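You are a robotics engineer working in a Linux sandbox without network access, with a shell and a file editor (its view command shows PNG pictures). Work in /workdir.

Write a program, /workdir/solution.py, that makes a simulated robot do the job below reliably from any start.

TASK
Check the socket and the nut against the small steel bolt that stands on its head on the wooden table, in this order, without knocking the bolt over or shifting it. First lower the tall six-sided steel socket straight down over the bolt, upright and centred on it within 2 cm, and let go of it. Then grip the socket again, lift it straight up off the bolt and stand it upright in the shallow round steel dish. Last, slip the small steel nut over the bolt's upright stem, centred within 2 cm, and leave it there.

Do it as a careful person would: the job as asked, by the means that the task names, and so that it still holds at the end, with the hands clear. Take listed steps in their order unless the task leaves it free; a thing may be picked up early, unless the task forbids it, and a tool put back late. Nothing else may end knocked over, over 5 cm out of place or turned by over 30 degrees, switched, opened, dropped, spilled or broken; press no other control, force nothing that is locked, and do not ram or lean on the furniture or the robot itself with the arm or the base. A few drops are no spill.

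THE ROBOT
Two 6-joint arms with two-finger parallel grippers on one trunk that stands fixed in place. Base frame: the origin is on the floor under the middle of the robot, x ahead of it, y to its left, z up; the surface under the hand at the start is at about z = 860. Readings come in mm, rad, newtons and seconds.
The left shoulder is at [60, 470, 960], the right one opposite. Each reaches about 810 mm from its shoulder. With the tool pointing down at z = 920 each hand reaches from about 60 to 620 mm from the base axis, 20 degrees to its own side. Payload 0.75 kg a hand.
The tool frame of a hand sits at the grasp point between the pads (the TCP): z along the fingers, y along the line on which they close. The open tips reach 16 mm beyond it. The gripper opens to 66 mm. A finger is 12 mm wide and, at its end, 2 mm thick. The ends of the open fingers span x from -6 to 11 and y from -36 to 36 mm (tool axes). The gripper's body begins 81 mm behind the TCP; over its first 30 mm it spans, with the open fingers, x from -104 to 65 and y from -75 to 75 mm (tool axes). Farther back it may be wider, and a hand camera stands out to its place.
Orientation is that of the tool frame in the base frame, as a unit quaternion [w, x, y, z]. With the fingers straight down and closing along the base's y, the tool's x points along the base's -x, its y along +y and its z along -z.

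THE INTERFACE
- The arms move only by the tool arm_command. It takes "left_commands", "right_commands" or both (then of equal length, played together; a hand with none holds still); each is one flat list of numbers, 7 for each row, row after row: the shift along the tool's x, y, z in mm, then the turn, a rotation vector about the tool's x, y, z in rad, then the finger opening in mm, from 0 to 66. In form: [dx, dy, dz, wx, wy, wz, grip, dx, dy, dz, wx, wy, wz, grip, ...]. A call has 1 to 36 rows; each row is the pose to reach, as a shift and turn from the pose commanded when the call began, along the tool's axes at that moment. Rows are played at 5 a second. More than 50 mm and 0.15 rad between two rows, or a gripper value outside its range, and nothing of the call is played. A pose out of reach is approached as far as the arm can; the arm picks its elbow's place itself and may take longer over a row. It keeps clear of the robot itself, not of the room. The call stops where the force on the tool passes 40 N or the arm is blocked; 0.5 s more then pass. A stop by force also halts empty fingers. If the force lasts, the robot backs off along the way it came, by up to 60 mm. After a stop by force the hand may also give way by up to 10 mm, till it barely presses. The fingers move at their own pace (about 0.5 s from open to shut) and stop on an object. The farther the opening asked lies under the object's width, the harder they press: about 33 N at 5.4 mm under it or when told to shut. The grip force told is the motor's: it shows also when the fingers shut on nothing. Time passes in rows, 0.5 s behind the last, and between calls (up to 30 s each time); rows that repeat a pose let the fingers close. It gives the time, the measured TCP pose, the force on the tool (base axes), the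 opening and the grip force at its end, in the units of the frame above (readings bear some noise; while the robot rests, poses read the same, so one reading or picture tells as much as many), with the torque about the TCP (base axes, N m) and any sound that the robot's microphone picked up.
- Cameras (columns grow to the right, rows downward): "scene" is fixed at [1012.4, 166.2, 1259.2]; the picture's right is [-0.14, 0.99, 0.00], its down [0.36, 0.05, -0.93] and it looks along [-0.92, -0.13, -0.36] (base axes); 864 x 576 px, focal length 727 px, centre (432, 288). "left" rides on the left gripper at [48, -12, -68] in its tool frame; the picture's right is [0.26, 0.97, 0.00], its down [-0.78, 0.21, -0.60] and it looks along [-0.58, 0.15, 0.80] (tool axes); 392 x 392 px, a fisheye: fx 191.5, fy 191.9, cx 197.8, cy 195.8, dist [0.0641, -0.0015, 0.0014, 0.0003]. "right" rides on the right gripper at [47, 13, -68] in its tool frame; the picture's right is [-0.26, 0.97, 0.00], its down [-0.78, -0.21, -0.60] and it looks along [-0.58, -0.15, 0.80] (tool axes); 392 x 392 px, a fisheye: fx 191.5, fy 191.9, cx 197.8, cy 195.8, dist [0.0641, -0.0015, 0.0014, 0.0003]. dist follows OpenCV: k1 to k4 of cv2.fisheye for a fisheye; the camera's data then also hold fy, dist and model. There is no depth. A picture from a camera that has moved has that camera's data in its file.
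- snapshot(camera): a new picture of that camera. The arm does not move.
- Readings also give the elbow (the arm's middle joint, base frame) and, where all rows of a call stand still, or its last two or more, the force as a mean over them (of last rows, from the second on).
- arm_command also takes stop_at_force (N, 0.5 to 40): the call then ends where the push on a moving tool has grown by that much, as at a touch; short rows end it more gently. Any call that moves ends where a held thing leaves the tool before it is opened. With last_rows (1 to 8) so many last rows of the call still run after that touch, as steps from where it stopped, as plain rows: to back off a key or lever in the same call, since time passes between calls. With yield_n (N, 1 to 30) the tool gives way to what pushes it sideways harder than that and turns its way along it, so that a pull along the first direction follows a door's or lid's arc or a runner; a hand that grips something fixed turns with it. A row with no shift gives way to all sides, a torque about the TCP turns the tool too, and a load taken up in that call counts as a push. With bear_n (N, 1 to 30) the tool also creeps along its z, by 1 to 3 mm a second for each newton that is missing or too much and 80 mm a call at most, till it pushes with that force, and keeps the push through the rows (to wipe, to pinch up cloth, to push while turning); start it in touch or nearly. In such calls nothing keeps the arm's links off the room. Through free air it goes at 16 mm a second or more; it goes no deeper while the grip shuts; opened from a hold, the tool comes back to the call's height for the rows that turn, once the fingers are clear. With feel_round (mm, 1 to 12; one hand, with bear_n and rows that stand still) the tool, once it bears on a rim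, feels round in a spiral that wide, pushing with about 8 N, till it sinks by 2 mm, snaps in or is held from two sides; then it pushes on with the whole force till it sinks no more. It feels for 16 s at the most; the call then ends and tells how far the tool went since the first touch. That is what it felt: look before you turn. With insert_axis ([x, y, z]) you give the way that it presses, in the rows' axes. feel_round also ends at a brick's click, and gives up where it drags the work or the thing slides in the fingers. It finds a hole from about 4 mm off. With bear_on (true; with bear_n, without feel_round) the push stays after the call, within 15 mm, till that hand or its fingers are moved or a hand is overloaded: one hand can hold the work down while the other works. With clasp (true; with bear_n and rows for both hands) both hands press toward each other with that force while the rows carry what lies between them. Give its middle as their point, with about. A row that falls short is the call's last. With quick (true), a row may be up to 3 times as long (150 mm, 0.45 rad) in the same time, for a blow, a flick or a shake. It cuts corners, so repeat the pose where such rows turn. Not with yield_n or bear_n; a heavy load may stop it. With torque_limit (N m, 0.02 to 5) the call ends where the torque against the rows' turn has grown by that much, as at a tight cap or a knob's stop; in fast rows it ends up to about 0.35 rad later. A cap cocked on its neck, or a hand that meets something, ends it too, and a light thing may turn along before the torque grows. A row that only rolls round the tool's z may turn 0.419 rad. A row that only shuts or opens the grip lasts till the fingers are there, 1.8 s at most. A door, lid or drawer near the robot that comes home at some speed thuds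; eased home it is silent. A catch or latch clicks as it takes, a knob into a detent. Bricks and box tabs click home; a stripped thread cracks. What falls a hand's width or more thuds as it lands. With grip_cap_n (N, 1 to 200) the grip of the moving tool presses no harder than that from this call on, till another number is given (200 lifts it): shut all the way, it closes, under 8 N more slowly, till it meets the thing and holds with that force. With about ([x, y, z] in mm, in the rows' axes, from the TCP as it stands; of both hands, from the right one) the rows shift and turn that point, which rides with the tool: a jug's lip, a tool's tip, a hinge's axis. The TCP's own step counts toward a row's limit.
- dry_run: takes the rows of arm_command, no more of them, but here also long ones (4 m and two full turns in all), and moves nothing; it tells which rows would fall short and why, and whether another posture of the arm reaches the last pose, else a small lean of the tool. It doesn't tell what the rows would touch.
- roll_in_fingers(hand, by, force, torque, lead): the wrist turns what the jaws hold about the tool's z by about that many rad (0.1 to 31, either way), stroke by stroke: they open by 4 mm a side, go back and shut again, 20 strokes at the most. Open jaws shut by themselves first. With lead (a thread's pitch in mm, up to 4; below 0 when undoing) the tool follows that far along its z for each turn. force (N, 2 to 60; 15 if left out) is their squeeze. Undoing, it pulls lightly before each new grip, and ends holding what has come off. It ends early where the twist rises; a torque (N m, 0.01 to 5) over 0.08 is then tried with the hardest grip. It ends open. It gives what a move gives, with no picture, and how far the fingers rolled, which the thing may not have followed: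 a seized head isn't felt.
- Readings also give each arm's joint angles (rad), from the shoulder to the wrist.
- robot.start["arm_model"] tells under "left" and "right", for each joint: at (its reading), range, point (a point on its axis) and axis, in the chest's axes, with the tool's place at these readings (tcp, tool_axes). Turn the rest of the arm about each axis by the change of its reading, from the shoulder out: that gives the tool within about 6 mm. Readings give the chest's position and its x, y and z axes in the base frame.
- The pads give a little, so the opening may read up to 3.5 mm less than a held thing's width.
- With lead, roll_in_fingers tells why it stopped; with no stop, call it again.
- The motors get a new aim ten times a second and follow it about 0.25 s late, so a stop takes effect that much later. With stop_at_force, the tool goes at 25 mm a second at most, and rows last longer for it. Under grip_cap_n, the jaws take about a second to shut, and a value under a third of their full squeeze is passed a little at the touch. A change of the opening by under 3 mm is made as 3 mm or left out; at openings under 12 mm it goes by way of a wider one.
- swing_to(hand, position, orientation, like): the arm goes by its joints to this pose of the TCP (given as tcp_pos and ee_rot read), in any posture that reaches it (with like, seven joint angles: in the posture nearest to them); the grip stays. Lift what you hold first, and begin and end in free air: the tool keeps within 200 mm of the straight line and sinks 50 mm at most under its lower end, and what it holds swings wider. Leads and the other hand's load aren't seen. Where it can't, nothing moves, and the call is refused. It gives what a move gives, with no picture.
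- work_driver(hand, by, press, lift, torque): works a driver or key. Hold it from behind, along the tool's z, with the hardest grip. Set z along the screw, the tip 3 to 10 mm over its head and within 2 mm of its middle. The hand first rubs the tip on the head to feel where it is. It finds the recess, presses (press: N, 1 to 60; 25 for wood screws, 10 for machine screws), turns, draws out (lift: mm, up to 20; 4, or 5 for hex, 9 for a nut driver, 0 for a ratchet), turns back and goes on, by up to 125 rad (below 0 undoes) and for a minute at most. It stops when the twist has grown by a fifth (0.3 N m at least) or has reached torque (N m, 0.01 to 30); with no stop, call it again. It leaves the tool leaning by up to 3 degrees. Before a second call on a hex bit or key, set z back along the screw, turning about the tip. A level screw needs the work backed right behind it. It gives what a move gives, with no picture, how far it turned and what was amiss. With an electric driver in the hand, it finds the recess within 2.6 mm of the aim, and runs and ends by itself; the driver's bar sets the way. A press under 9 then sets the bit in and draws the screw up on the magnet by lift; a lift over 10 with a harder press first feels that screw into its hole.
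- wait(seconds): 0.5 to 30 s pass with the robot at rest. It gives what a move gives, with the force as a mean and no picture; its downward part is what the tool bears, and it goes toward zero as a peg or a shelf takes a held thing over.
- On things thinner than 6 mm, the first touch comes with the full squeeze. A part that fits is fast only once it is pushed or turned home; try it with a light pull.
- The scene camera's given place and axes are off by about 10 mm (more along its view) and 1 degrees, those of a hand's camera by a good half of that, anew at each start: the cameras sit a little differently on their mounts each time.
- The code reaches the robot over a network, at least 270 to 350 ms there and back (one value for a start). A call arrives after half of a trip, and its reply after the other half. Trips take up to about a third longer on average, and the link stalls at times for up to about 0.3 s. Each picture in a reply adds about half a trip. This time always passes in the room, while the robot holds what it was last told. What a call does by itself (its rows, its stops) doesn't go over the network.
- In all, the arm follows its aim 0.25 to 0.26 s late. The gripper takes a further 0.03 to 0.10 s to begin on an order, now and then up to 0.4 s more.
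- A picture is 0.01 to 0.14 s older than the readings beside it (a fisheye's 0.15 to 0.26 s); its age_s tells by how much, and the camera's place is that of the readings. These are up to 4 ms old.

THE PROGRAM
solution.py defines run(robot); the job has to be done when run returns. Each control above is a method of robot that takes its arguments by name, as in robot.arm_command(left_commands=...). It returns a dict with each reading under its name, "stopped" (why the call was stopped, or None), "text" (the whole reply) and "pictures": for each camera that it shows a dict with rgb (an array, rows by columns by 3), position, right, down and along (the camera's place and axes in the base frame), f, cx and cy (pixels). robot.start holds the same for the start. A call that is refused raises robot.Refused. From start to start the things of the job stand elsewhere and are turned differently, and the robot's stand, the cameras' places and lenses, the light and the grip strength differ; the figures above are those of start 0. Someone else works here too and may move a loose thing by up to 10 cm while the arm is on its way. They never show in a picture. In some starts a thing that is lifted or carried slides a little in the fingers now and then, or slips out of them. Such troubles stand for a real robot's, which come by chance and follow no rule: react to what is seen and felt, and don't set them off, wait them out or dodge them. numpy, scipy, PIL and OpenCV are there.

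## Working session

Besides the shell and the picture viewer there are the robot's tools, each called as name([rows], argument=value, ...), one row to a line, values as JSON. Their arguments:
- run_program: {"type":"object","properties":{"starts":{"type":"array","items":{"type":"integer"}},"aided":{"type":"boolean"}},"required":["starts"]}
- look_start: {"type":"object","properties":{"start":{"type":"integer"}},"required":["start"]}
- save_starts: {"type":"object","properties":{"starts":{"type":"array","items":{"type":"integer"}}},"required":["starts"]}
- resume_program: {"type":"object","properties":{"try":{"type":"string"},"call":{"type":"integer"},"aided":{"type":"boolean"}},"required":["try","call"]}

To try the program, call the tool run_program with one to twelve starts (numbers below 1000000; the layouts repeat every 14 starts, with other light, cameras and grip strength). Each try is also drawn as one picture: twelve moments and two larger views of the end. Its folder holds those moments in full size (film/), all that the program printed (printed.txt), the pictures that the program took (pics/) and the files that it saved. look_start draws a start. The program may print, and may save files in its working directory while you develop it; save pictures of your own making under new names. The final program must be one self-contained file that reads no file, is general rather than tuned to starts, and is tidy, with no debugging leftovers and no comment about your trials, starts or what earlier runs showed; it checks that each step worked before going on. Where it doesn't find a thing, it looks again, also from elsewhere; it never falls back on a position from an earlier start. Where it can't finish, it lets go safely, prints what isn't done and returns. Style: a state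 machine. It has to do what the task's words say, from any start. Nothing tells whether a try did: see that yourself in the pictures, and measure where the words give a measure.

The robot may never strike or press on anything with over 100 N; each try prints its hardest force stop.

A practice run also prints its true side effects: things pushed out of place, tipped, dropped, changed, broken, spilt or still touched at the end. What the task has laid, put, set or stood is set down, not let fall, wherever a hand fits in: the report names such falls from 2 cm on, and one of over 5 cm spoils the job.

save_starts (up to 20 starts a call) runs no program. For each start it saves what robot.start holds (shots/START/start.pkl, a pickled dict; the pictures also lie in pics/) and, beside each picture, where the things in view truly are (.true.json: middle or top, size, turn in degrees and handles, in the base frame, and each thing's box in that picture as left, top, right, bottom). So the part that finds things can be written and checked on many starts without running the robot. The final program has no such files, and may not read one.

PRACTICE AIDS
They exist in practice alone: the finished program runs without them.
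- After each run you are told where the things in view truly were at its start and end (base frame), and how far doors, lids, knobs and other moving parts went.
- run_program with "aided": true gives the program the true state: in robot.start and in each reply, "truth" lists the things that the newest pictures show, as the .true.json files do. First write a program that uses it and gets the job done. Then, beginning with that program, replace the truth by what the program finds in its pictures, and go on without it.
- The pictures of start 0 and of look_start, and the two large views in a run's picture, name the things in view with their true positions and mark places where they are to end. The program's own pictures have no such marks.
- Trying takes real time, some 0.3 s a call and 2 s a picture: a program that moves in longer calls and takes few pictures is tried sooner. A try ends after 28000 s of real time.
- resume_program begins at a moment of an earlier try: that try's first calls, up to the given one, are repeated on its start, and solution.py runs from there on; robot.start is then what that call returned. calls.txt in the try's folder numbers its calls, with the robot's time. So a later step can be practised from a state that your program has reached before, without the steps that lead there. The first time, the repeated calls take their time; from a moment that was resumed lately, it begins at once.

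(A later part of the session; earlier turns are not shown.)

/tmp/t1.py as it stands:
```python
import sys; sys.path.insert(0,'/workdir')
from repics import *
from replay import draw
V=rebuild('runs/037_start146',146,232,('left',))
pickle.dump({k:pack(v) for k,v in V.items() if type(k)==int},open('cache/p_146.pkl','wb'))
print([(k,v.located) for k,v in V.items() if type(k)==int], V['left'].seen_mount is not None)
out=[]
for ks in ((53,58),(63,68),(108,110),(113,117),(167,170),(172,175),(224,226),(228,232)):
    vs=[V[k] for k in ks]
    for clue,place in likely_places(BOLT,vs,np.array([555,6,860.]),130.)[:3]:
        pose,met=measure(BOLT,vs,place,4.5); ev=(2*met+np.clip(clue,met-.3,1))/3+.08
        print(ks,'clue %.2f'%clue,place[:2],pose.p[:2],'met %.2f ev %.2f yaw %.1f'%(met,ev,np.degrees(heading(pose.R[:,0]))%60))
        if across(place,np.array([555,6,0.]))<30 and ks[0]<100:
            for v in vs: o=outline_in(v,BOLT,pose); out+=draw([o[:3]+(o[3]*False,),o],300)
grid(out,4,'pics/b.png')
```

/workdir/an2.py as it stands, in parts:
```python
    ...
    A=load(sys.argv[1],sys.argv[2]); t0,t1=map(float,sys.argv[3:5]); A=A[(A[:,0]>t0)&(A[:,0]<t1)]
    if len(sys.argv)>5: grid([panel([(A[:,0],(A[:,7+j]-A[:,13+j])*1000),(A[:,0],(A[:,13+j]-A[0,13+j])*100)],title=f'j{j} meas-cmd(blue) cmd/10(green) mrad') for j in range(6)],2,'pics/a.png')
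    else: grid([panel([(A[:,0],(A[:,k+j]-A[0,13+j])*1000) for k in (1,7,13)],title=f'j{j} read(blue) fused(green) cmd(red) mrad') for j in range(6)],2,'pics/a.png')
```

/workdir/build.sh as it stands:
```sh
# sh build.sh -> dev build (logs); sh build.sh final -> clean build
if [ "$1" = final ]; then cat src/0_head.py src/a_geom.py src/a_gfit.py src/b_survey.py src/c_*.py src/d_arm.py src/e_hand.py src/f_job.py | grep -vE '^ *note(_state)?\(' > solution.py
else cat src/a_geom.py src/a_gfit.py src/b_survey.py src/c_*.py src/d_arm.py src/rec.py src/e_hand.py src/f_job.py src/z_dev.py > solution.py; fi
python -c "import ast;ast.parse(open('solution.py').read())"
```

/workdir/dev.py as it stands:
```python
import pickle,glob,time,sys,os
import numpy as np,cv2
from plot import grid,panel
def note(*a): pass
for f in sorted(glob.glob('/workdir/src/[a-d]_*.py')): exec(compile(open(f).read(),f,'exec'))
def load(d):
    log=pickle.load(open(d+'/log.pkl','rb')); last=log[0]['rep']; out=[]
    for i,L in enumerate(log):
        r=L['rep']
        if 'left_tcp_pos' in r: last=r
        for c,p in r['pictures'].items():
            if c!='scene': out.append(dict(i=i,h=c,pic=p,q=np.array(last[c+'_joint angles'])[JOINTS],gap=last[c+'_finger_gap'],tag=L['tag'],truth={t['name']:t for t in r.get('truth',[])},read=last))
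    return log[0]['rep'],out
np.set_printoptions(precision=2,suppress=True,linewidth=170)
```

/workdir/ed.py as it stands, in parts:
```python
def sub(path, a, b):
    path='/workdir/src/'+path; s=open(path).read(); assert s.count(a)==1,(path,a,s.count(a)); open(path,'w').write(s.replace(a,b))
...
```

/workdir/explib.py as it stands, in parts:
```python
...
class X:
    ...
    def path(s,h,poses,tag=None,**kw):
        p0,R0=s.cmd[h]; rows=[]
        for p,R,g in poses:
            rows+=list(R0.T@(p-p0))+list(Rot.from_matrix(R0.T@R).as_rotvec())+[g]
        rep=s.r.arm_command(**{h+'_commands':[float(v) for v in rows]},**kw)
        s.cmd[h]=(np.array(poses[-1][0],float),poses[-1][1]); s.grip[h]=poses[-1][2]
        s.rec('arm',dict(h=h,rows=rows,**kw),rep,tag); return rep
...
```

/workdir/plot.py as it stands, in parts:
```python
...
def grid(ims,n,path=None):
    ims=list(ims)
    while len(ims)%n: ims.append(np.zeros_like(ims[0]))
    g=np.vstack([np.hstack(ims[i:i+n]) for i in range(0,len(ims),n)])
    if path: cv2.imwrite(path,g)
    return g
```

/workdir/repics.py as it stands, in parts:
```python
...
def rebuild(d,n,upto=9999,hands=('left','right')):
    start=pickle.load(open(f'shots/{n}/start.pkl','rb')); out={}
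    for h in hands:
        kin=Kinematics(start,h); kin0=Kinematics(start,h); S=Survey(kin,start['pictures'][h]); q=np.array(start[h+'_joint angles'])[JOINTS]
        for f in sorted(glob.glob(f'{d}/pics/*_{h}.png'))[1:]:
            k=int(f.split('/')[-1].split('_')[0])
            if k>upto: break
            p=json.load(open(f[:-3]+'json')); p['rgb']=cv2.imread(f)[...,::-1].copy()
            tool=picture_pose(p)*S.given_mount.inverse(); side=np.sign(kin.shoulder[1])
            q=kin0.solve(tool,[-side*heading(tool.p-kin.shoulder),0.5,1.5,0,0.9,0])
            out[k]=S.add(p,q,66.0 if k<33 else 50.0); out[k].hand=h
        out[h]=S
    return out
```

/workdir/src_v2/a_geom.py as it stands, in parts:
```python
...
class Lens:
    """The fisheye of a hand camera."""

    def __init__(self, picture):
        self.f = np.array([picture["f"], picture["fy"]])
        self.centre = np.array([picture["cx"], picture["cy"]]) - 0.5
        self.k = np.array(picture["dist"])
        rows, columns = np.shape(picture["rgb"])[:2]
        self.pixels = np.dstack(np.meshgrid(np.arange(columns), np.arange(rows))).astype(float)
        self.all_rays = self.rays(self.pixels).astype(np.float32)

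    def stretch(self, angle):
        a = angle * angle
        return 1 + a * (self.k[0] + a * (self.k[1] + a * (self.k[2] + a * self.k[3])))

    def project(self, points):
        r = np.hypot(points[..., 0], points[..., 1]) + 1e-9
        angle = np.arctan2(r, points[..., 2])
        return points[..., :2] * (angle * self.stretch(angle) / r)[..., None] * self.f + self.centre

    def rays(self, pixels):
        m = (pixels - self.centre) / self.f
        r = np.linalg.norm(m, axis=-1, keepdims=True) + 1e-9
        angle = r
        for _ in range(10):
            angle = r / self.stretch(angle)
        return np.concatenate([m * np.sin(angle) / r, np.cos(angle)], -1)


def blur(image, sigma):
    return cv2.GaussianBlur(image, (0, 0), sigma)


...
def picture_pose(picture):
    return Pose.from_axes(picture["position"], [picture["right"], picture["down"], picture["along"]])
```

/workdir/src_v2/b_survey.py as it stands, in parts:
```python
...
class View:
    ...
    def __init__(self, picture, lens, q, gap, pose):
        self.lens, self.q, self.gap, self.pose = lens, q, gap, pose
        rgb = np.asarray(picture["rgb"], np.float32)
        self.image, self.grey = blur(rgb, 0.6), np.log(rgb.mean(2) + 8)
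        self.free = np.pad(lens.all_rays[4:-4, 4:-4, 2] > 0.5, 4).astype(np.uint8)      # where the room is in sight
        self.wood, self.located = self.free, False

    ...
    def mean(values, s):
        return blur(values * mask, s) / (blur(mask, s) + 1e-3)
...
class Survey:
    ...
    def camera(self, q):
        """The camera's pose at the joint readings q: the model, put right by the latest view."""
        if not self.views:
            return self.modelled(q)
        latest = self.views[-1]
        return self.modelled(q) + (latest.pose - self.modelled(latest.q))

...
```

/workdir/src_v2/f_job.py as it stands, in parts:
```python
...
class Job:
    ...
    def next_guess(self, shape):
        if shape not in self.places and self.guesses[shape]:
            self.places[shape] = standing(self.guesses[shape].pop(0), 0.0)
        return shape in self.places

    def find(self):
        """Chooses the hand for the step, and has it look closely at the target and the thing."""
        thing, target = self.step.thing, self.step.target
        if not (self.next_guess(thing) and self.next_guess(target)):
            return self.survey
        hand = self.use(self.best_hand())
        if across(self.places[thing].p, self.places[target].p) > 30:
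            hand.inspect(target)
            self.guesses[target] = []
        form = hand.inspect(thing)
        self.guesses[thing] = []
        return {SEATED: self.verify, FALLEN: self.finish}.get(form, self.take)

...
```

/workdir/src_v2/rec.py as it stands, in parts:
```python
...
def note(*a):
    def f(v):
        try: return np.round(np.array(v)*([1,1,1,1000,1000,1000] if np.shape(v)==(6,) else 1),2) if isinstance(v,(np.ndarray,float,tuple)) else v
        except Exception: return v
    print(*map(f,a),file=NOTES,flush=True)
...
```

```bash
cd /workdir && cat > t_cams.py <<'EOF'
"""camera statistics over the saved starts (and the first pictures of runs that still have them)"""
from dev import *
import json
def stats(p):
    rgb=np.asarray(p['rgb'],np.float32); L=Lens(p); P=picture_pose(p); rays=L.all_rays@P.R.T
    spot=P.p+rays*((860-P.p[2])/np.minimum(rays[...,2:],-1e-3))
    m=(spot[...,0]>290)&(spot[...,0]<560)&(spot[...,1]>-170)&(spot[...,1]<300)&(L.all_rays[...,2]>.6)
    tool_free=np.zeros(m.shape,bool); tool_free[:150]=True; m&=tool_free
    g=rgb.mean(2); c=np.median(rgb[m],0); hp=g-blur(g,1.0)
    flat=(L.all_rays[...,2]>.6); flat[:330]=False
    return c, 1.48*np.median(abs(hp[m])), (rgb[m].max(1)>=254).mean(), np.percentile(g[L.all_rays[...,2]>.6],1), np.percentile(abs(hp[L.all_rays[...,2]>.6]),99.5)/c.mean()
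R=[]
for d in sorted(glob.glob('shots/*'),key=lambda s:int(s[6:])):
    s=pickle.load(open(d+'/start.pkl','rb'))
    for h in ('left','right'): R.append((int(d[6:]),h,*stats(s['pictures'][h]),s['pictures'][h]['rgb']))
R.sort(key=lambda r:r[2].mean())
for r in R[:24]+R[24:-14:12]+R[-14:]: print(r[0],r[1],r[2],'warm %.2f green %.2f'%(np.log(r[2][0]/r[2][2]),np.log(r[2][1]/np.sqrt(r[2][0]*r[2][2]))),'hp %.2f rel %.3f clip %.2f black %.1f sharp %.2f'%(r[3],r[3]/r[2].mean(),r[4],r[5],r[6]))
print(len(R),'level pct',np.percentile([r[2].mean() for r in R],[0,2,5,10,25,50,75,90,98,100]))
print('warm',np.percentile([np.log(r[2][0]/r[2][2]) for r in R],[0,5,50,95,100]),'rel',np.percentile([r[3]/r[2].mean() for r in R],[0,5,50,95,100])*100)
ims=[]
for r in R[:10]+R[-10:]:
    im=np.array(r[-1])[::-1,::-1,::-1].copy(); cv2.putText(im,f'{r[0]} {r[1]}',(5,15),0,.5,(0,255,0)); ims.append(im)
grid(ims,5,'pics/a.png')
EOF
python t_cams.py
```

```text
18 right [87. 68. 46.] warm 0.64 green 0.07 hp 1.32 rel 0.020 clip 0.00 black 7.3 sharp 0.35
245 left [81. 69. 54.] warm 0.41 green 0.04 hp 0.88 rel 0.013 clip 0.00 black 5.3 sharp 0.26
245 right [95. 72. 52.] warm 0.60 green 0.02 hp 1.60 rel 0.022 clip 0.00 black 7.3 sharp 0.30
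235 left [93. 75. 55.] warm 0.53 green 0.05 hp 1.89 rel 0.025 clip 0.00 black 4.3 sharp 0.21
12 left [93. 75. 56.] warm 0.51 green 0.04 hp 1.47 rel 0.020 clip 0.00 black 4.3 sharp 0.37
239 left [96. 76. 58.] warm 0.50 green 0.02 hp 1.11 rel 0.015 clip 0.00 black 5.0 sharp 0.11
11 right [97. 79. 58.] warm 0.51 green 0.05 hp 1.44 rel 0.018 clip 0.00 black 6.3 sharp 0.32
236 left [103.  81.  57.] warm 0.59 green 0.06 hp 1.12 rel 0.014 clip 0.00 black 8.3 sharp 0.23
258 left [107.  78.  56.] warm 0.65 green 0.01 hp 1.55 rel 0.019 clip 0.00 black 4.3 sharp 0.21
17 left [100.  83.  60.] warm 0.51 green 0.07 hp 1.58 rel 0.020 clip 0.00 black 5.7 sharp 0.23
11 left [104.  82.  59.] warm 0.57 green 0.05 hp 1.49 rel 0.018 clip 0.00 black 5.3 sharp 0.42
8 left [106.  83.  62.] warm 0.54 green 0.02 hp 1.32 rel 0.016 clip 0.00 black 6.7 sharp 0.22
18 left [105.  86.  61.] warm 0.54 green 0.07 hp 1.36 rel 0.016 clip 0.00 black 7.7 sharp 0.22
251 left [106.  86.  61.] warm 0.55 green 0.07 hp 1.31 rel 0.015 clip 0.00 black 3.3 sharp 0.36
249 right [108.  84.  62.] warm 0.55 green 0.03 hp 1.62 rel 0.019 clip 0.00 black 7.7 sharp 0.29
8 right [109.  84.  64.] warm 0.53 green 0.01 hp 2.27 rel 0.027 clip 0.00 black 4.7 sharp 0.25
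5 right [107.  87.  64.] warm 0.51 green 0.05 hp 0.94 rel 0.011 clip 0.00 black 5.3 sharp 0.16
220 left [109.  87.  62.] warm 0.56 green 0.06 hp 1.21 rel 0.014 clip 0.00 black 5.3 sharp 0.15
235 right [113.  85.  60.] warm 0.63 green 0.03 hp 1.05 rel 0.012 clip 0.00 black 8.7 sharp 0.20
228 right [112.  84.  63.] warm 0.58 green 0.00 hp 1.11 rel 0.013 clip 0.00 black 14.3 sharp 0.24
219 right [106.  88.  67.] warm 0.46 green 0.04 hp 1.11 rel 0.013 clip 0.00 black 13.7 sharp 0.29
240 left [112.  86.  63.] warm 0.58 green 0.02 hp 0.84 rel 0.010 clip 0.00 black 8.0 sharp 0.13
243 right [108.  88.  65.] warm 0.51 green 0.05 hp 1.34 rel 0.015 clip 0.00 black 9.3 sharp 0.29
243 left [113.  88.  62.] warm 0.60 green 0.05 hp 1.97 rel 0.022 clip 0.00 black 6.0 sharp 0.20
244 right [110.  88.  65.] warm 0.53 green 0.04 hp 1.13 rel 0.013 clip 0.00 black 6.3 sharp 0.19
12 right [113.  93.  71.] warm 0.46 green 0.04 hp 1.38 rel 0.015 clip 0.00 black 10.0 sharp 0.13
231 right [120.  96.  71.] warm 0.52 green 0.04 hp 1.13 rel 0.012 clip 0.00 black 15.0 sharp 0.27
256 right [127. 100.  72.] warm 0.57 green 0.04 hp 1.52 rel 0.015 clip 0.00 black 16.0 sharp 0.35
2 left [130. 105.  78.] warm 0.51 green 0.04 hp 1.05 rel 0.010 clip 0.00 black 12.3 sharp 0.14
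256 left [137. 111.  83.] warm 0.50 green 0.04 hp 1.28 rel 0.012 clip 0.00 black 12.0 sharp 0.20
242 left [143. 114.  82.] warm 0.56 green 0.05 hp 1.11 rel 0.010 clip 0.00 black 10.3 sharp 0.15
246 right [150. 122.  87.] warm 0.54 green 0.07 hp 1.72 rel 0.014 clip 0.01 black 11.7 sharp 0.26
204 left [94. 75. 53.] warm 0.57 green 0.06 hp 1.37 rel 0.019 clip 0.00 black 4.7 sharp 0.45
218 right [127. 100.  71.] warm 0.58 green 0.05 hp 1.15 rel 0.012 clip 0.00 black 10.0 sharp 0.15
146 right [142. 109.  79.] warm 0.59 green 0.03 hp 1.16 rel 0.011 clip 0.00 black 11.0 sharp 0.11
203 left [146. 118.  91.] warm 0.47 green 0.02 hp 2.00 rel 0.017 clip 0.00 black 7.7 sharp 0.28
213 right [147. 120.  90.] warm 0.49 green 0.04 hp 1.98 rel 0.017 clip 0.00 black 9.3 sharp 0.32
202 left [157. 125.  91.] warm 0.55 green 0.04 hp 1.52 rel 0.012 clip 0.00 black 10.3 sharp 0.14
205 right [nan nan nan] warm nan green nan hp nan rel nan clip nan black 13.0 sharp nan
216 right [144. 119.  90.] warm 0.47 green 0.04 hp 1.64 rel 0.014 clip 0.00 black 8.0 sharp 0.21
215 left [158. 126.  95.] warm 0.51 green 0.03 hp 2.09 rel 0.017 clip 0.00 black 11.0 sharp 0.16
208 right [161. 131.  99.] warm 0.49 green 0.04 hp 1.56 rel 0.012 clip 0.00 black 16.3 sharp 0.14
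132 left [172. 145. 109.] warm 0.46 green 0.06 hp 1.84 rel 0.013 clip 0.00 black 9.7 sharp 0.15
215 right [180. 147. 114.] warm 0.46 green 0.03 hp 2.05 rel 0.014 clip 0.00 black 15.3 sharp 0.19
247 right [nan nan nan] warm nan green nan hp nan rel nan clip nan black 14.3 sharp nan
254 right [151. 124.  98.] warm 0.43 green 0.02 hp 2.10 rel 0.017 clip 0.00 black 13.3 sharp 0.20
230 right [165. 134. 101.] warm 0.49 green 0.04 hp 1.75 rel 0.013 clip 0.00 black 14.0 sharp 0.24
227 right [179. 141. 102.] warm 0.56 green 0.04 hp 1.94 rel 0.014 clip 0.01 black 12.3 sharp 0.24
259 right [176. 142. 106.] warm 0.51 green 0.04 hp 1.63 rel 0.012 clip 0.01 black 21.3 sharp 0.18
164 level pct [nan nan nan nan nan nan nan nan nan nan]
warm [nan nan nan nan nan] rel [nan nan nan nan nan]
numpy/_core/fromnumeric.py:3860: RuntimeWarning: Mean of empty slice.
  return _methods._mean(a, axis=axis, dtype=dtype,
numpy/_core/_methods.py:136: RuntimeWarning: invalid value encountered in divide
  ret = um.true_divide(
numpy/_core/_methods.py:144: RuntimeWarning: invalid value encountered in divide
  ret = ret.dtype.type(ret / rcount)
/workdir/t_cams.py:11: RuntimeWarning: Mean of empty slice.
  return c, 1.48*np.median(abs(hp[m])), (rgb[m].max(1)>=254).mean(), np.percentile(g[L.all_rays[...,2]>.6],1), np.percentile(abs(hp[L.all_rays[...,2]>.6]),99.5)/c.mean()
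numpy/_core/_methods.py:144: RuntimeWarning: invalid value encountered in scalar divide
  ret = ret.dtype.type(ret / rcount)
```

```bash
cd /workdir && sed -i 's/tool_free\[:150\]=True; m&=tool_free/tool_free[:150]=True; m\&=tool_free\n    if m.sum()<200: m=tool_free\&(L.all_rays[...,2]>.6)/' t_cams.py && python t_cams.py 2>&1 | cut -c1-120
```

```text
146 left [25. 17. 10.] warm 0.92 green 0.07 hp 0.50 rel 0.029 clip 0.00 black 0.0 sharp 0.16
18 right [87. 68. 46.] warm 0.64 green 0.07 hp 1.32 rel 0.020 clip 0.00 black 7.3 sharp 0.35
245 left [81. 69. 54.] warm 0.41 green 0.04 hp 0.88 rel 0.013 clip 0.00 black 5.3 sharp 0.26
210 left [90. 72. 50.] warm 0.59 green 0.07 hp 1.89 rel 0.027 clip 0.00 black 4.3 sharp 0.21
204 right [90. 71. 54.] warm 0.51 green 0.02 hp 0.93 rel 0.013 clip 0.00 black 5.7 sharp 0.18
245 right [95. 72. 52.] warm 0.60 green 0.02 hp 1.60 rel 0.022 clip 0.00 black 7.3 sharp 0.30
204 left [94. 75. 53.] warm 0.57 green 0.06 hp 1.37 rel 0.019 clip 0.00 black 4.7 sharp 0.45
235 left [93. 75. 55.] warm 0.53 green 0.05 hp 1.89 rel 0.025 clip 0.00 black 4.3 sharp 0.21
12 left [93. 75. 56.] warm 0.51 green 0.04 hp 1.47 rel 0.020 clip 0.00 black 4.3 sharp 0.37
247 right [94. 76. 57.] warm 0.50 green 0.04 hp 0.90 rel 0.012 clip 0.00 black 14.3 sharp 0.29
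239 left [96. 76. 58.] warm 0.50 green 0.02 hp 1.11 rel 0.015 clip 0.00 black 5.0 sharp 0.11
11 right [97. 79. 58.] warm 0.51 green 0.05 hp 1.44 rel 0.018 clip 0.00 black 6.3 sharp 0.32
205 right [99. 78. 61.] warm 0.48 green 0.00 hp 1.85 rel 0.023 clip 0.00 black 13.0 sharp 0.33
9 right [100.  79.  60.] warm 0.51 green 0.02 hp 1.86 rel 0.023 clip 0.00 black 15.0 sharp 0.24
236 left [103.  81.  57.] warm 0.59 green 0.06 hp 1.12 rel 0.014 clip 0.00 black 8.3 sharp 0.23
258 left [107.  78.  56.] warm 0.65 green 0.01 hp 1.55 rel 0.019 clip 0.00 black 4.3 sharp 0.21
17 left [100.  83.  60.] warm 0.51 green 0.07 hp 1.58 rel 0.020 clip 0.00 black 5.7 sharp 0.23
11 left [104.  82.  59.] warm 0.57 green 0.05 hp 1.49 rel 0.018 clip 0.00 black 5.3 sharp 0.42
217 left [102.  83.  61.] warm 0.51 green 0.05 hp 1.85 rel 0.023 clip 0.00 black 5.0 sharp 0.19
8 left [106.  83.  62.] warm 0.54 green 0.02 hp 1.32 rel 0.016 clip 0.00 black 6.7 sharp 0.22
18 left [105.  86.  61.] warm 0.54 green 0.07 hp 1.36 rel 0.016 clip 0.00 black 7.7 sharp 0.22
209 right [115.  83.  55.] warm 0.74 green 0.04 hp 1.01 rel 0.012 clip 0.00 black 7.7 sharp 0.15
251 left [106.  86.  61.] warm 0.55 green 0.07 hp 1.31 rel 0.015 clip 0.00 black 3.3 sharp 0.36
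249 right [108.  84.  62.] warm 0.55 green 0.03 hp 1.62 rel 0.019 clip 0.00 black 7.7 sharp 0.29
8 right [109.  84.  64.] warm 0.53 green 0.01 hp 2.27 rel 0.027 clip 0.00 black 4.7 sharp 0.25
0 left [109.  90.  66.] warm 0.50 green 0.06 hp 1.17 rel 0.013 clip 0.00 black 6.3 sharp 0.35
234 left [113.  94.  68.] warm 0.51 green 0.07 hp 0.89 rel 0.010 clip 0.00 black 5.3 sharp 0.17
211 right [117.  95.  72.] warm 0.49 green 0.03 hp 0.98 rel 0.010 clip 0.00 black 8.3 sharp 0.19
223 left [126.  97.  69.] warm 0.60 green 0.04 hp 1.00 rel 0.010 clip 0.00 black 5.0 sharp 0.14
205 left [127. 102.  75.] warm 0.53 green 0.04 hp 1.52 rel 0.015 clip 0.00 black 8.7 sharp 0.15
217 right [127. 107.  78.] warm 0.49 green 0.07 hp 1.32 rel 0.013 clip 0.00 black 12.0 sharp 0.29
13 right [136. 108.  80.] warm 0.53 green 0.03 hp 1.92 rel 0.018 clip 0.00 black 7.7 sharp 0.14
229 right [141. 115.  80.] warm 0.57 green 0.08 hp 1.41 rel 0.013 clip 0.00 black 8.7 sharp 0.27
216 left [138. 116.  89.] warm 0.44 green 0.05 hp 1.48 rel 0.013 clip 0.00 black 5.0 sharp 0.16
232 left [151. 118.  88.] warm 0.54 green 0.02 hp 2.38 rel 0.020 clip 0.00 black 10.7 sharp 0.21
221 left [155. 121.  92.] warm 0.52 green 0.01 hp 2.18 rel 0.018 clip 0.00 black 7.0 sharp 0.23
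237 left [155. 125.  90.] warm 0.54 green 0.06 hp 1.94 rel 0.016 clip 0.00 black 8.7 sharp 0.27
226 right [151. 126.  95.] warm 0.46 green 0.05 hp 1.27 rel 0.010 clip 0.00 black 12.0 sharp 0.14
202 left [157. 125.  91.] warm 0.55 green 0.04 hp 1.52 rel 0.012 clip 0.00 black 10.3 sharp 0.14
254 right [151. 124.  98.] warm 0.43 green 0.02 hp 2.10 rel 0.017 clip 0.00 black 13.3 sharp 0.20
1 right [156. 126.  95.] warm 0.50 green 0.03 hp 1.83 rel 0.015 clip 0.01 black 9.0 sharp 0.25
215 left [158. 126.  95.] warm 0.51 green 0.03 hp 2.09 rel 0.017 clip 0.00 black 11.0 sharp 0.16
208 right [161. 131.  99.] warm 0.49 green 0.04 hp 1.56 rel 0.012 clip 0.00 black 16.3 sharp 0.14
230 right [165. 134. 101.] warm 0.49 green 0.04 hp 1.75 rel 0.013 clip 0.00 black 14.0 sharp 0.24
3 right [166. 141. 104.] warm 0.47 green 0.07 hp 1.33 rel 0.010 clip 0.00 black 11.0 sharp 0.16
227 right [179. 141. 102.] warm 0.56 green 0.04 hp 1.94 rel 0.014 clip 0.01 black 12.3 sharp 0.24
259 right [176. 142. 106.] warm 0.51 green 0.04 hp 1.63 rel 0.012 clip 0.01 black 21.3 sharp 0.18
132 left [172. 145. 109.] warm 0.46 green 0.06 hp 1.84 rel 0.013 clip 0.00 black 9.7 sharp 0.15
215 right [180. 147. 114.] warm 0.46 green 0.03 hp 2.05 rel 0.014 clip 0.00 black 15.3 sharp 0.19
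164 level pct [ 17.33  70.93  74.82  81.2   89.83 100.83 112.33 119.57 139.71 147.  ]
warm [0.4  0.44 0.53 0.61 0.92] rel [0.81 0.99 1.41 2.25 2.91]
```

View /workdir/pics/a.png

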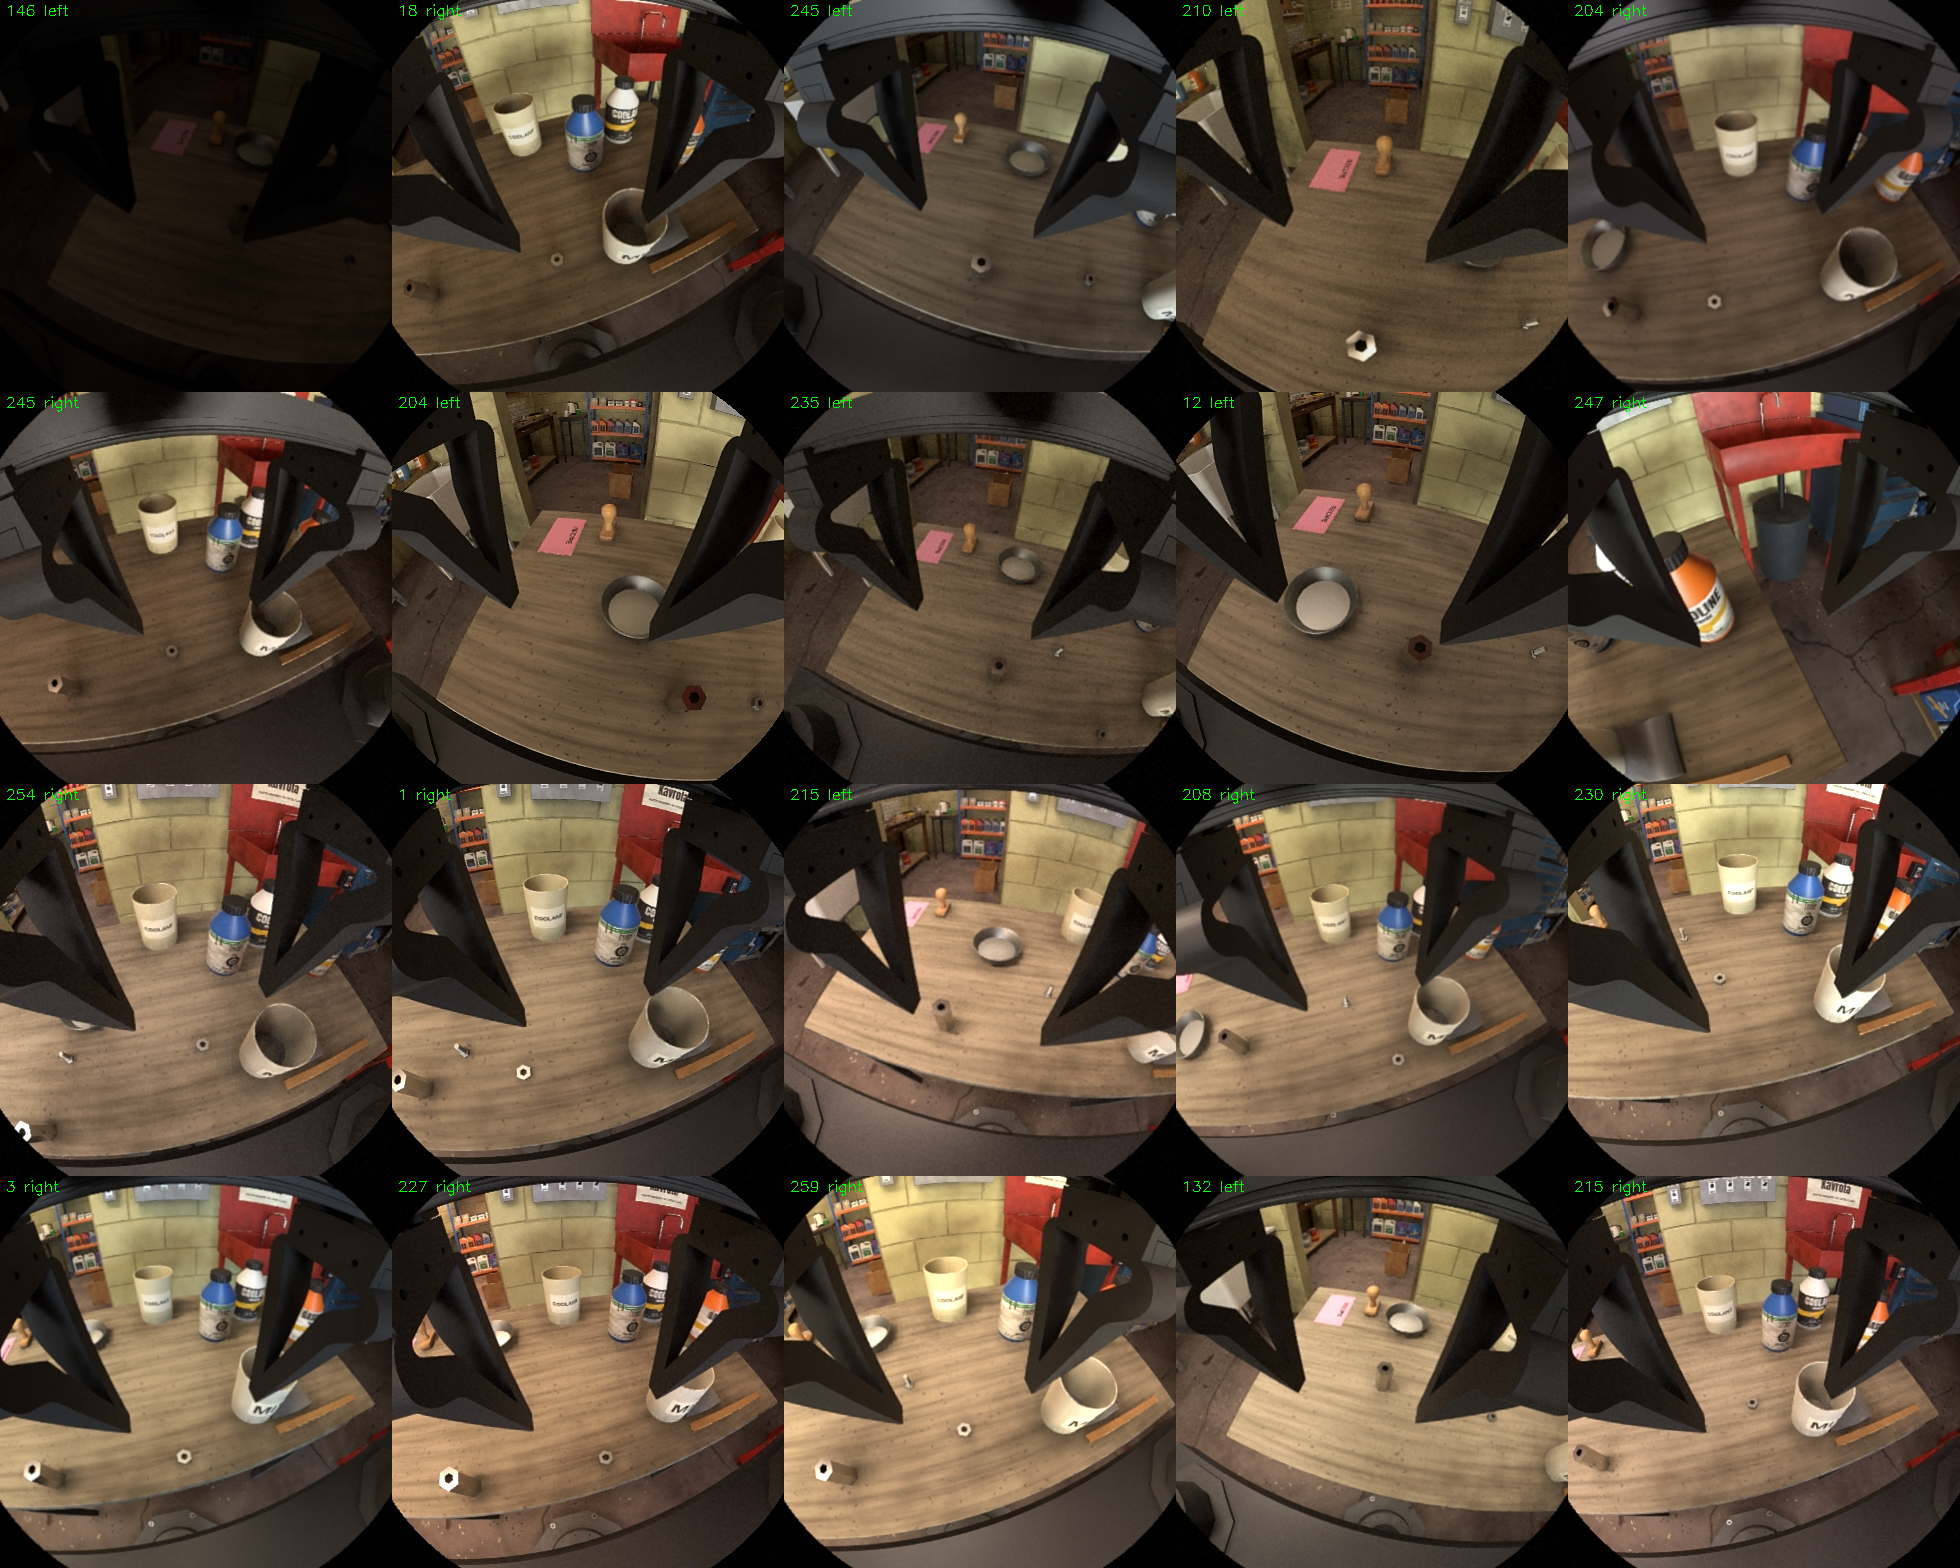

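```bash
cd /workdir && cat > /tmp/t2.py <<'EOF'
import sys; sys.path.insert(0,'/workdir')
from dev import *
import json
R=[]
for d in sorted(glob.glob('shots/*'),key=lambda s:int(s[6:])):
    s=pickle.load(open(d+'/start.pkl','rb'))
    for h in ('left','right'):
        g=np.asarray(s['pictures'][h]['rgb'],float).mean(2)
        R.append((int(d[6:]),g.mean(),*np.percentile(g,[50,75,85,90,95])))
R=np.array(R); bad=R[:,1].argmin(); print('dark',R[bad]); N=np.delete(R,bad,0)
for k,n in enumerate(['mean',50,75,85,90,95],1): print(n,np.percentile(N[:,k],[0,5,25,50,75,95,100]).round(), 'cv %.3f'%(N[:,k].std()/N[:,k].mean()))
for d in sorted(glob.glob('runs/037*')):
  for h in ('left','right'):
    L=[np.percentile(cv2.imread(f).mean(2),75) for f in sorted(glob.glob(d+f'/pics/*_{h}.png'))]
    print(d,h,len(L),'start %.0f'%L[0],np.percentile(L,[0,50,100]).round())
EOF
python /tmp/t2.py; cat unp.py; grep -n "View(\|Lens(" *.py src/*.py | grep -v "solution\|final_" | head -20
```

```text
dark [146.    10.07   7.67  17.67  20.    21.33  23.  ]
mean [ 52.  59.  65.  70.  76.  83. 102.] cv 0.109
50 [ 49.  57.  63.  69.  75.  85. 104.] cv 0.128
75 [ 71.  85.  95. 103. 114. 125. 151.] cv 0.130
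85 [ 81.  94. 106. 116. 127. 140. 165.] cv 0.126
90 [ 87. 101. 116. 124. 136. 149. 173.] cv 0.121
95 [ 97. 117. 130. 143. 152. 176. 203.] cv 0.124
runs/037_start133 left 57 start 142 [ 93. 121. 155.]
runs/037_start133 right 7 start 130 [109. 139. 155.]
runs/037_start134 left 23 start 93 [ 67.  93. 119.]
runs/037_start134 right 63 start 95 [ 76.  94. 109.]
runs/037_start135 left 56 start 75 [66. 75. 92.]
runs/037_start135 right 7 start 77 [ 69.  88. 102.]
runs/037_start136 left 78 start 116 [ 92. 115. 139.]
runs/037_start136 right 7 start 99 [ 96. 103. 115.]
runs/037_start137 left 56 start 105 [ 71.  94. 112.]
runs/037_start137 right 7 start 98 [ 92. 106. 123.]
runs/037_start138 left 31 start 96 [ 78.  98. 112.]
runs/037_start138 right 44 start 95 [ 84.  99. 121.]
runs/037_start146 left 57 start 18 [ 5. 17. 20.]
runs/037_start146 right 25 start 107 [ 90. 117. 135.]
from dev import *
from replay import draw
def unpack(s):
    v=View.__new__(View); L=Lens.__new__(Lens); L.__dict__=s['lens']; v.lens=L; v.image=s['image']; v.free=s['free']; v.pose=Pose(*s['cam']); v.gap=s['gap']; return v
if __name__=='__main__':
  ims=[]
  for d in ('018_start1','016_start4','016_start7','016_start8'):
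    T,B,S=pickle.load(open('/tmp/held_%s.pkl'%d,'rb'))
    b=[b for b in B if b[1]=='bolt' and len(b[5])==3][0]
    ims+=draw([outline_in(unpack(v),BOLT,Pose(b[2],b[6])) for v in b[5]],290)
    for s in (S[0],S[4]):
        v=unpack(s['view']); P=Pose(*s['tool'])*Pose(*s['held']); ends,_,ok=NUT.edges(P.inner(v.pose.p))
        ims+=draw([(v.image,v.project(P.outer(ends)),0,ok)],290)
  grid(ims,5,'pics/a.png')
t_cams.py:5:    rgb=np.asarray(p['rgb'],np.float32); L=Lens(p); P=picture_pose(p); rays=L.all_rays@P.R.T
t_fing.py:13:        data.append(dict(n=n,h=h,M=M,L=Lens(pic),im=np.asarray(pic['rgb'],np.float32),gap=st[h+'_finger_gap']))
vis0.py:36:            v=View(p,c); v.read=last; v.tag=L['tag']; v.truth={t['name']:t for t in r.get('truth',[])}; v.i=i; V.append(v)
src/b_survey.py:167:        self.kin, self.lens = kinematics, Lens(picture)
src/b_survey.py:274:        view = View(picture, self.lens, q, gap, self.camera(q))
```

```bash
cd /workdir && cat > /tmp/e2.py <<'EOF'
import sys; sys.path.insert(0,'/workdir')
from ed import *
f='a_geom.py'
sub(f,'''    """The fisheye of a hand camera."""

''','''    """The fisheye of a hand camera, and the gain that makes up for it where it is darker than usual."""

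    DIMMEST, OFFSET = 55.0, 14.0          # mean level of a well exposed picture; offset of the sRGB curve

''')
sub(f,'''        self.all_rays = self.rays(self.pixels).astype(np.float32)
''','''        self.all_rays = self.rays(self.pixels).astype(np.float32)
        self.gain = max(1.0, (self.DIMMEST + self.OFFSET) / (float(np.mean(picture["rgb"])) + self.OFFSET))

    def colours(self, picture):
        return (np.asarray(picture["rgb"], np.float32) + self.OFFSET) * self.gain - self.OFFSET
''')
sub('b_survey.py','''rgb = np.asarray(picture["rgb"], np.float32)''','''rgb = lens.colours(picture)''')
sub('f_job.py','''        if not (self.next_guess(thing) and self.next_guess(target)):
            return self.survey
''','''        if not (self.next_guess(thing) and self.next_guess(target)):
            if self.surveys > 1:
                self.unable = self.hand          # so that the other camera has the next close look
            return self.survey
''')
EOF
python /tmp/e2.py && python /tmp/t1.py
```

```text
[(19, False), (21, True), (24, True), (26, True), (29, True), (31, True), (35, False), (38, True), (40, True), (43, True), (53, True), (58, True), (63, True), (68, True), (92, True), (95, True), (97, True), (99, True), (102, True), (104, True), (108, True), (110, True), (113, True), (117, True), (123, True), (125, True), (127, True), (129, True), (153, True), (155, True), (157, True), (159, True), (162, True), (164, True), (167, True), (170, True), (172, True), (175, True), (181, True), (183, True), (185, True), (187, True), (210, True), (212, True), (214, True), (216, True), (218, True), (221, True), (224, True), (226, True), (228, True), (232, True)] True
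(53, 58) clue 0.45 [543.76  -1.24] [547.36  -4.77] met 0.70 ev 0.70 yaw 10.8
(53, 58) clue 0.23 [624.76 100.76] [625.31 105.77] met 0.38 ev 0.41 yaw 28.0
(53, 58) clue 0.16 [423.76 -61.24] [424.52 -60.83] met 0.38 ev 0.38 yaw 10.1
(63, 68) clue 0.43 [543.76  -1.24] [547.48  -4.94] met 0.78 ev 0.76 yaw 11.9
(63, 68) clue 0.15 [424.76 -61.24] [423.67 -62.47] met 0.45 ev 0.43 yaw 24.0
(63, 68) clue 0.13 [507.76 142.76] [506.64 143.  ] met 0.53 ev 0.51 yaw 29.6
(108, 110) clue 0.44 [543.76  -1.24] [547.24  -5.04] met 0.69 ev 0.68 yaw 8.5
(108, 110) clue 0.22 [623.76 101.76] [625.68 105.2 ] met 0.31 ev 0.36 yaw 35.9
(108, 110) clue 0.18 [425.76 -62.24] [425.06 -64.24] met 0.48 ev 0.46 yaw 18.0
(113, 117) clue 0.41 [545.76  -3.24] [547.4   -4.88] met 0.65 ev 0.65 yaw 9.2
(113, 117) clue 0.15 [632.76 102.76] [635.29 106.59] met 0.26 ev 0.31 yaw 54.0
(113, 117) clue 0.15 [507.76 144.76] [506.69 140.63] met 0.35 ev 0.36 yaw 34.1
(167, 170) clue 0.41 [545.76  -3.24] [547.51  -4.8 ] met 0.74 ev 0.72 yaw 12.5
(167, 170) clue 0.20 [623.76 100.76] [625.17 105.4 ] met 0.35 ev 0.38 yaw 31.4
(167, 170) clue 0.15 [425.76 -61.24] [424.17 -61.64] met 0.41 ev 0.40 yaw 13.5
(172, 175) clue 0.41 [543.76  -1.24] [547.44  -4.94] met 0.74 ev 0.72 yaw 9.9
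(172, 175) clue 0.18 [423.76 -61.24] [425.12 -61.8 ] met 0.50 ev 0.48 yaw 56.4
(172, 175) clue 0.15 [693.76 122.76] [700.95 120.09] met 0.42 ev 0.41 yaw 9.1
(224, 226) clue 0.39 [543.76  -1.24] [547.77  -4.8 ] met 0.71 ev 0.69 yaw 13.8
(224, 226) clue 0.21 [624.76 101.76] [624.78 104.44] met 0.46 ev 0.46 yaw 27.9
(224, 226) clue 0.18 [424.76 -61.24] [424.67 -61.88] met 0.53 ev 0.51 yaw 55.1
(228, 232) clue 0.43 [543.76  -1.24] [547.72  -4.58] met 0.73 ev 0.71 yaw 14.4
(228, 232) clue 0.15 [424.76 -59.24] [424.76 -62.06] met 0.38 ev 0.38 yaw 53.5
(228, 232) clue 0.14 [507.76 144.76] [504.62 149.07] met 0.39 ev 0.39 yaw 2.3
```

View /workdir/pics/b.png

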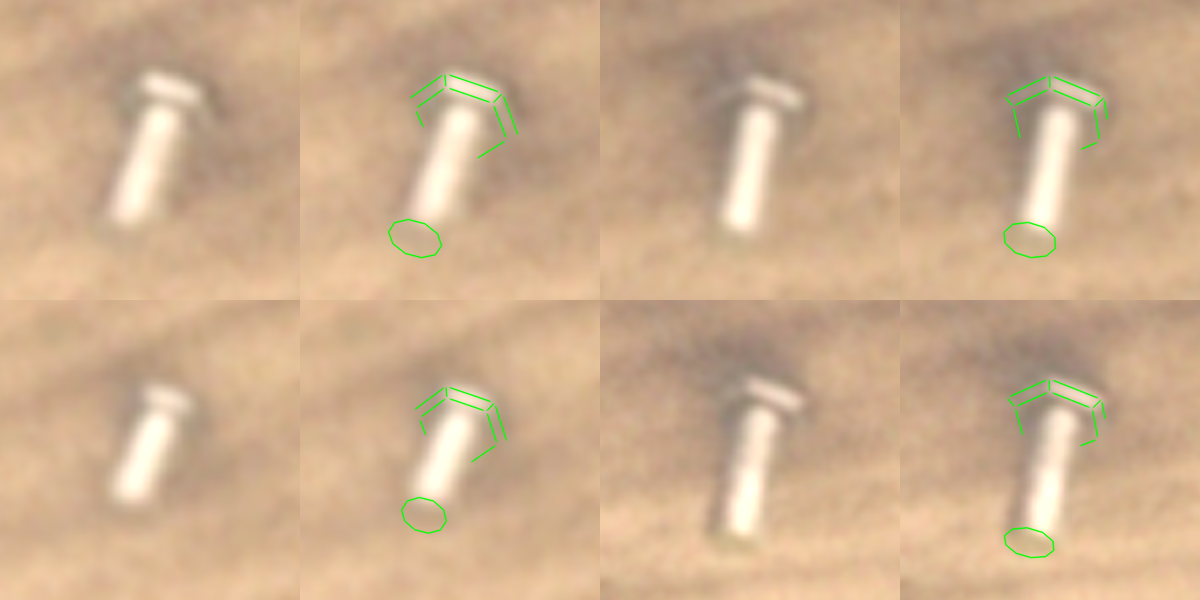

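```bash
cd /workdir && sh build.sh final && python t_lint.py && cp solution.py final_v4.py && sh build.sh && grep -c "note(" solution.py
```

```text
edges unused {'eye'}
attrs set()
1739 lines; long: []
[]
21
```

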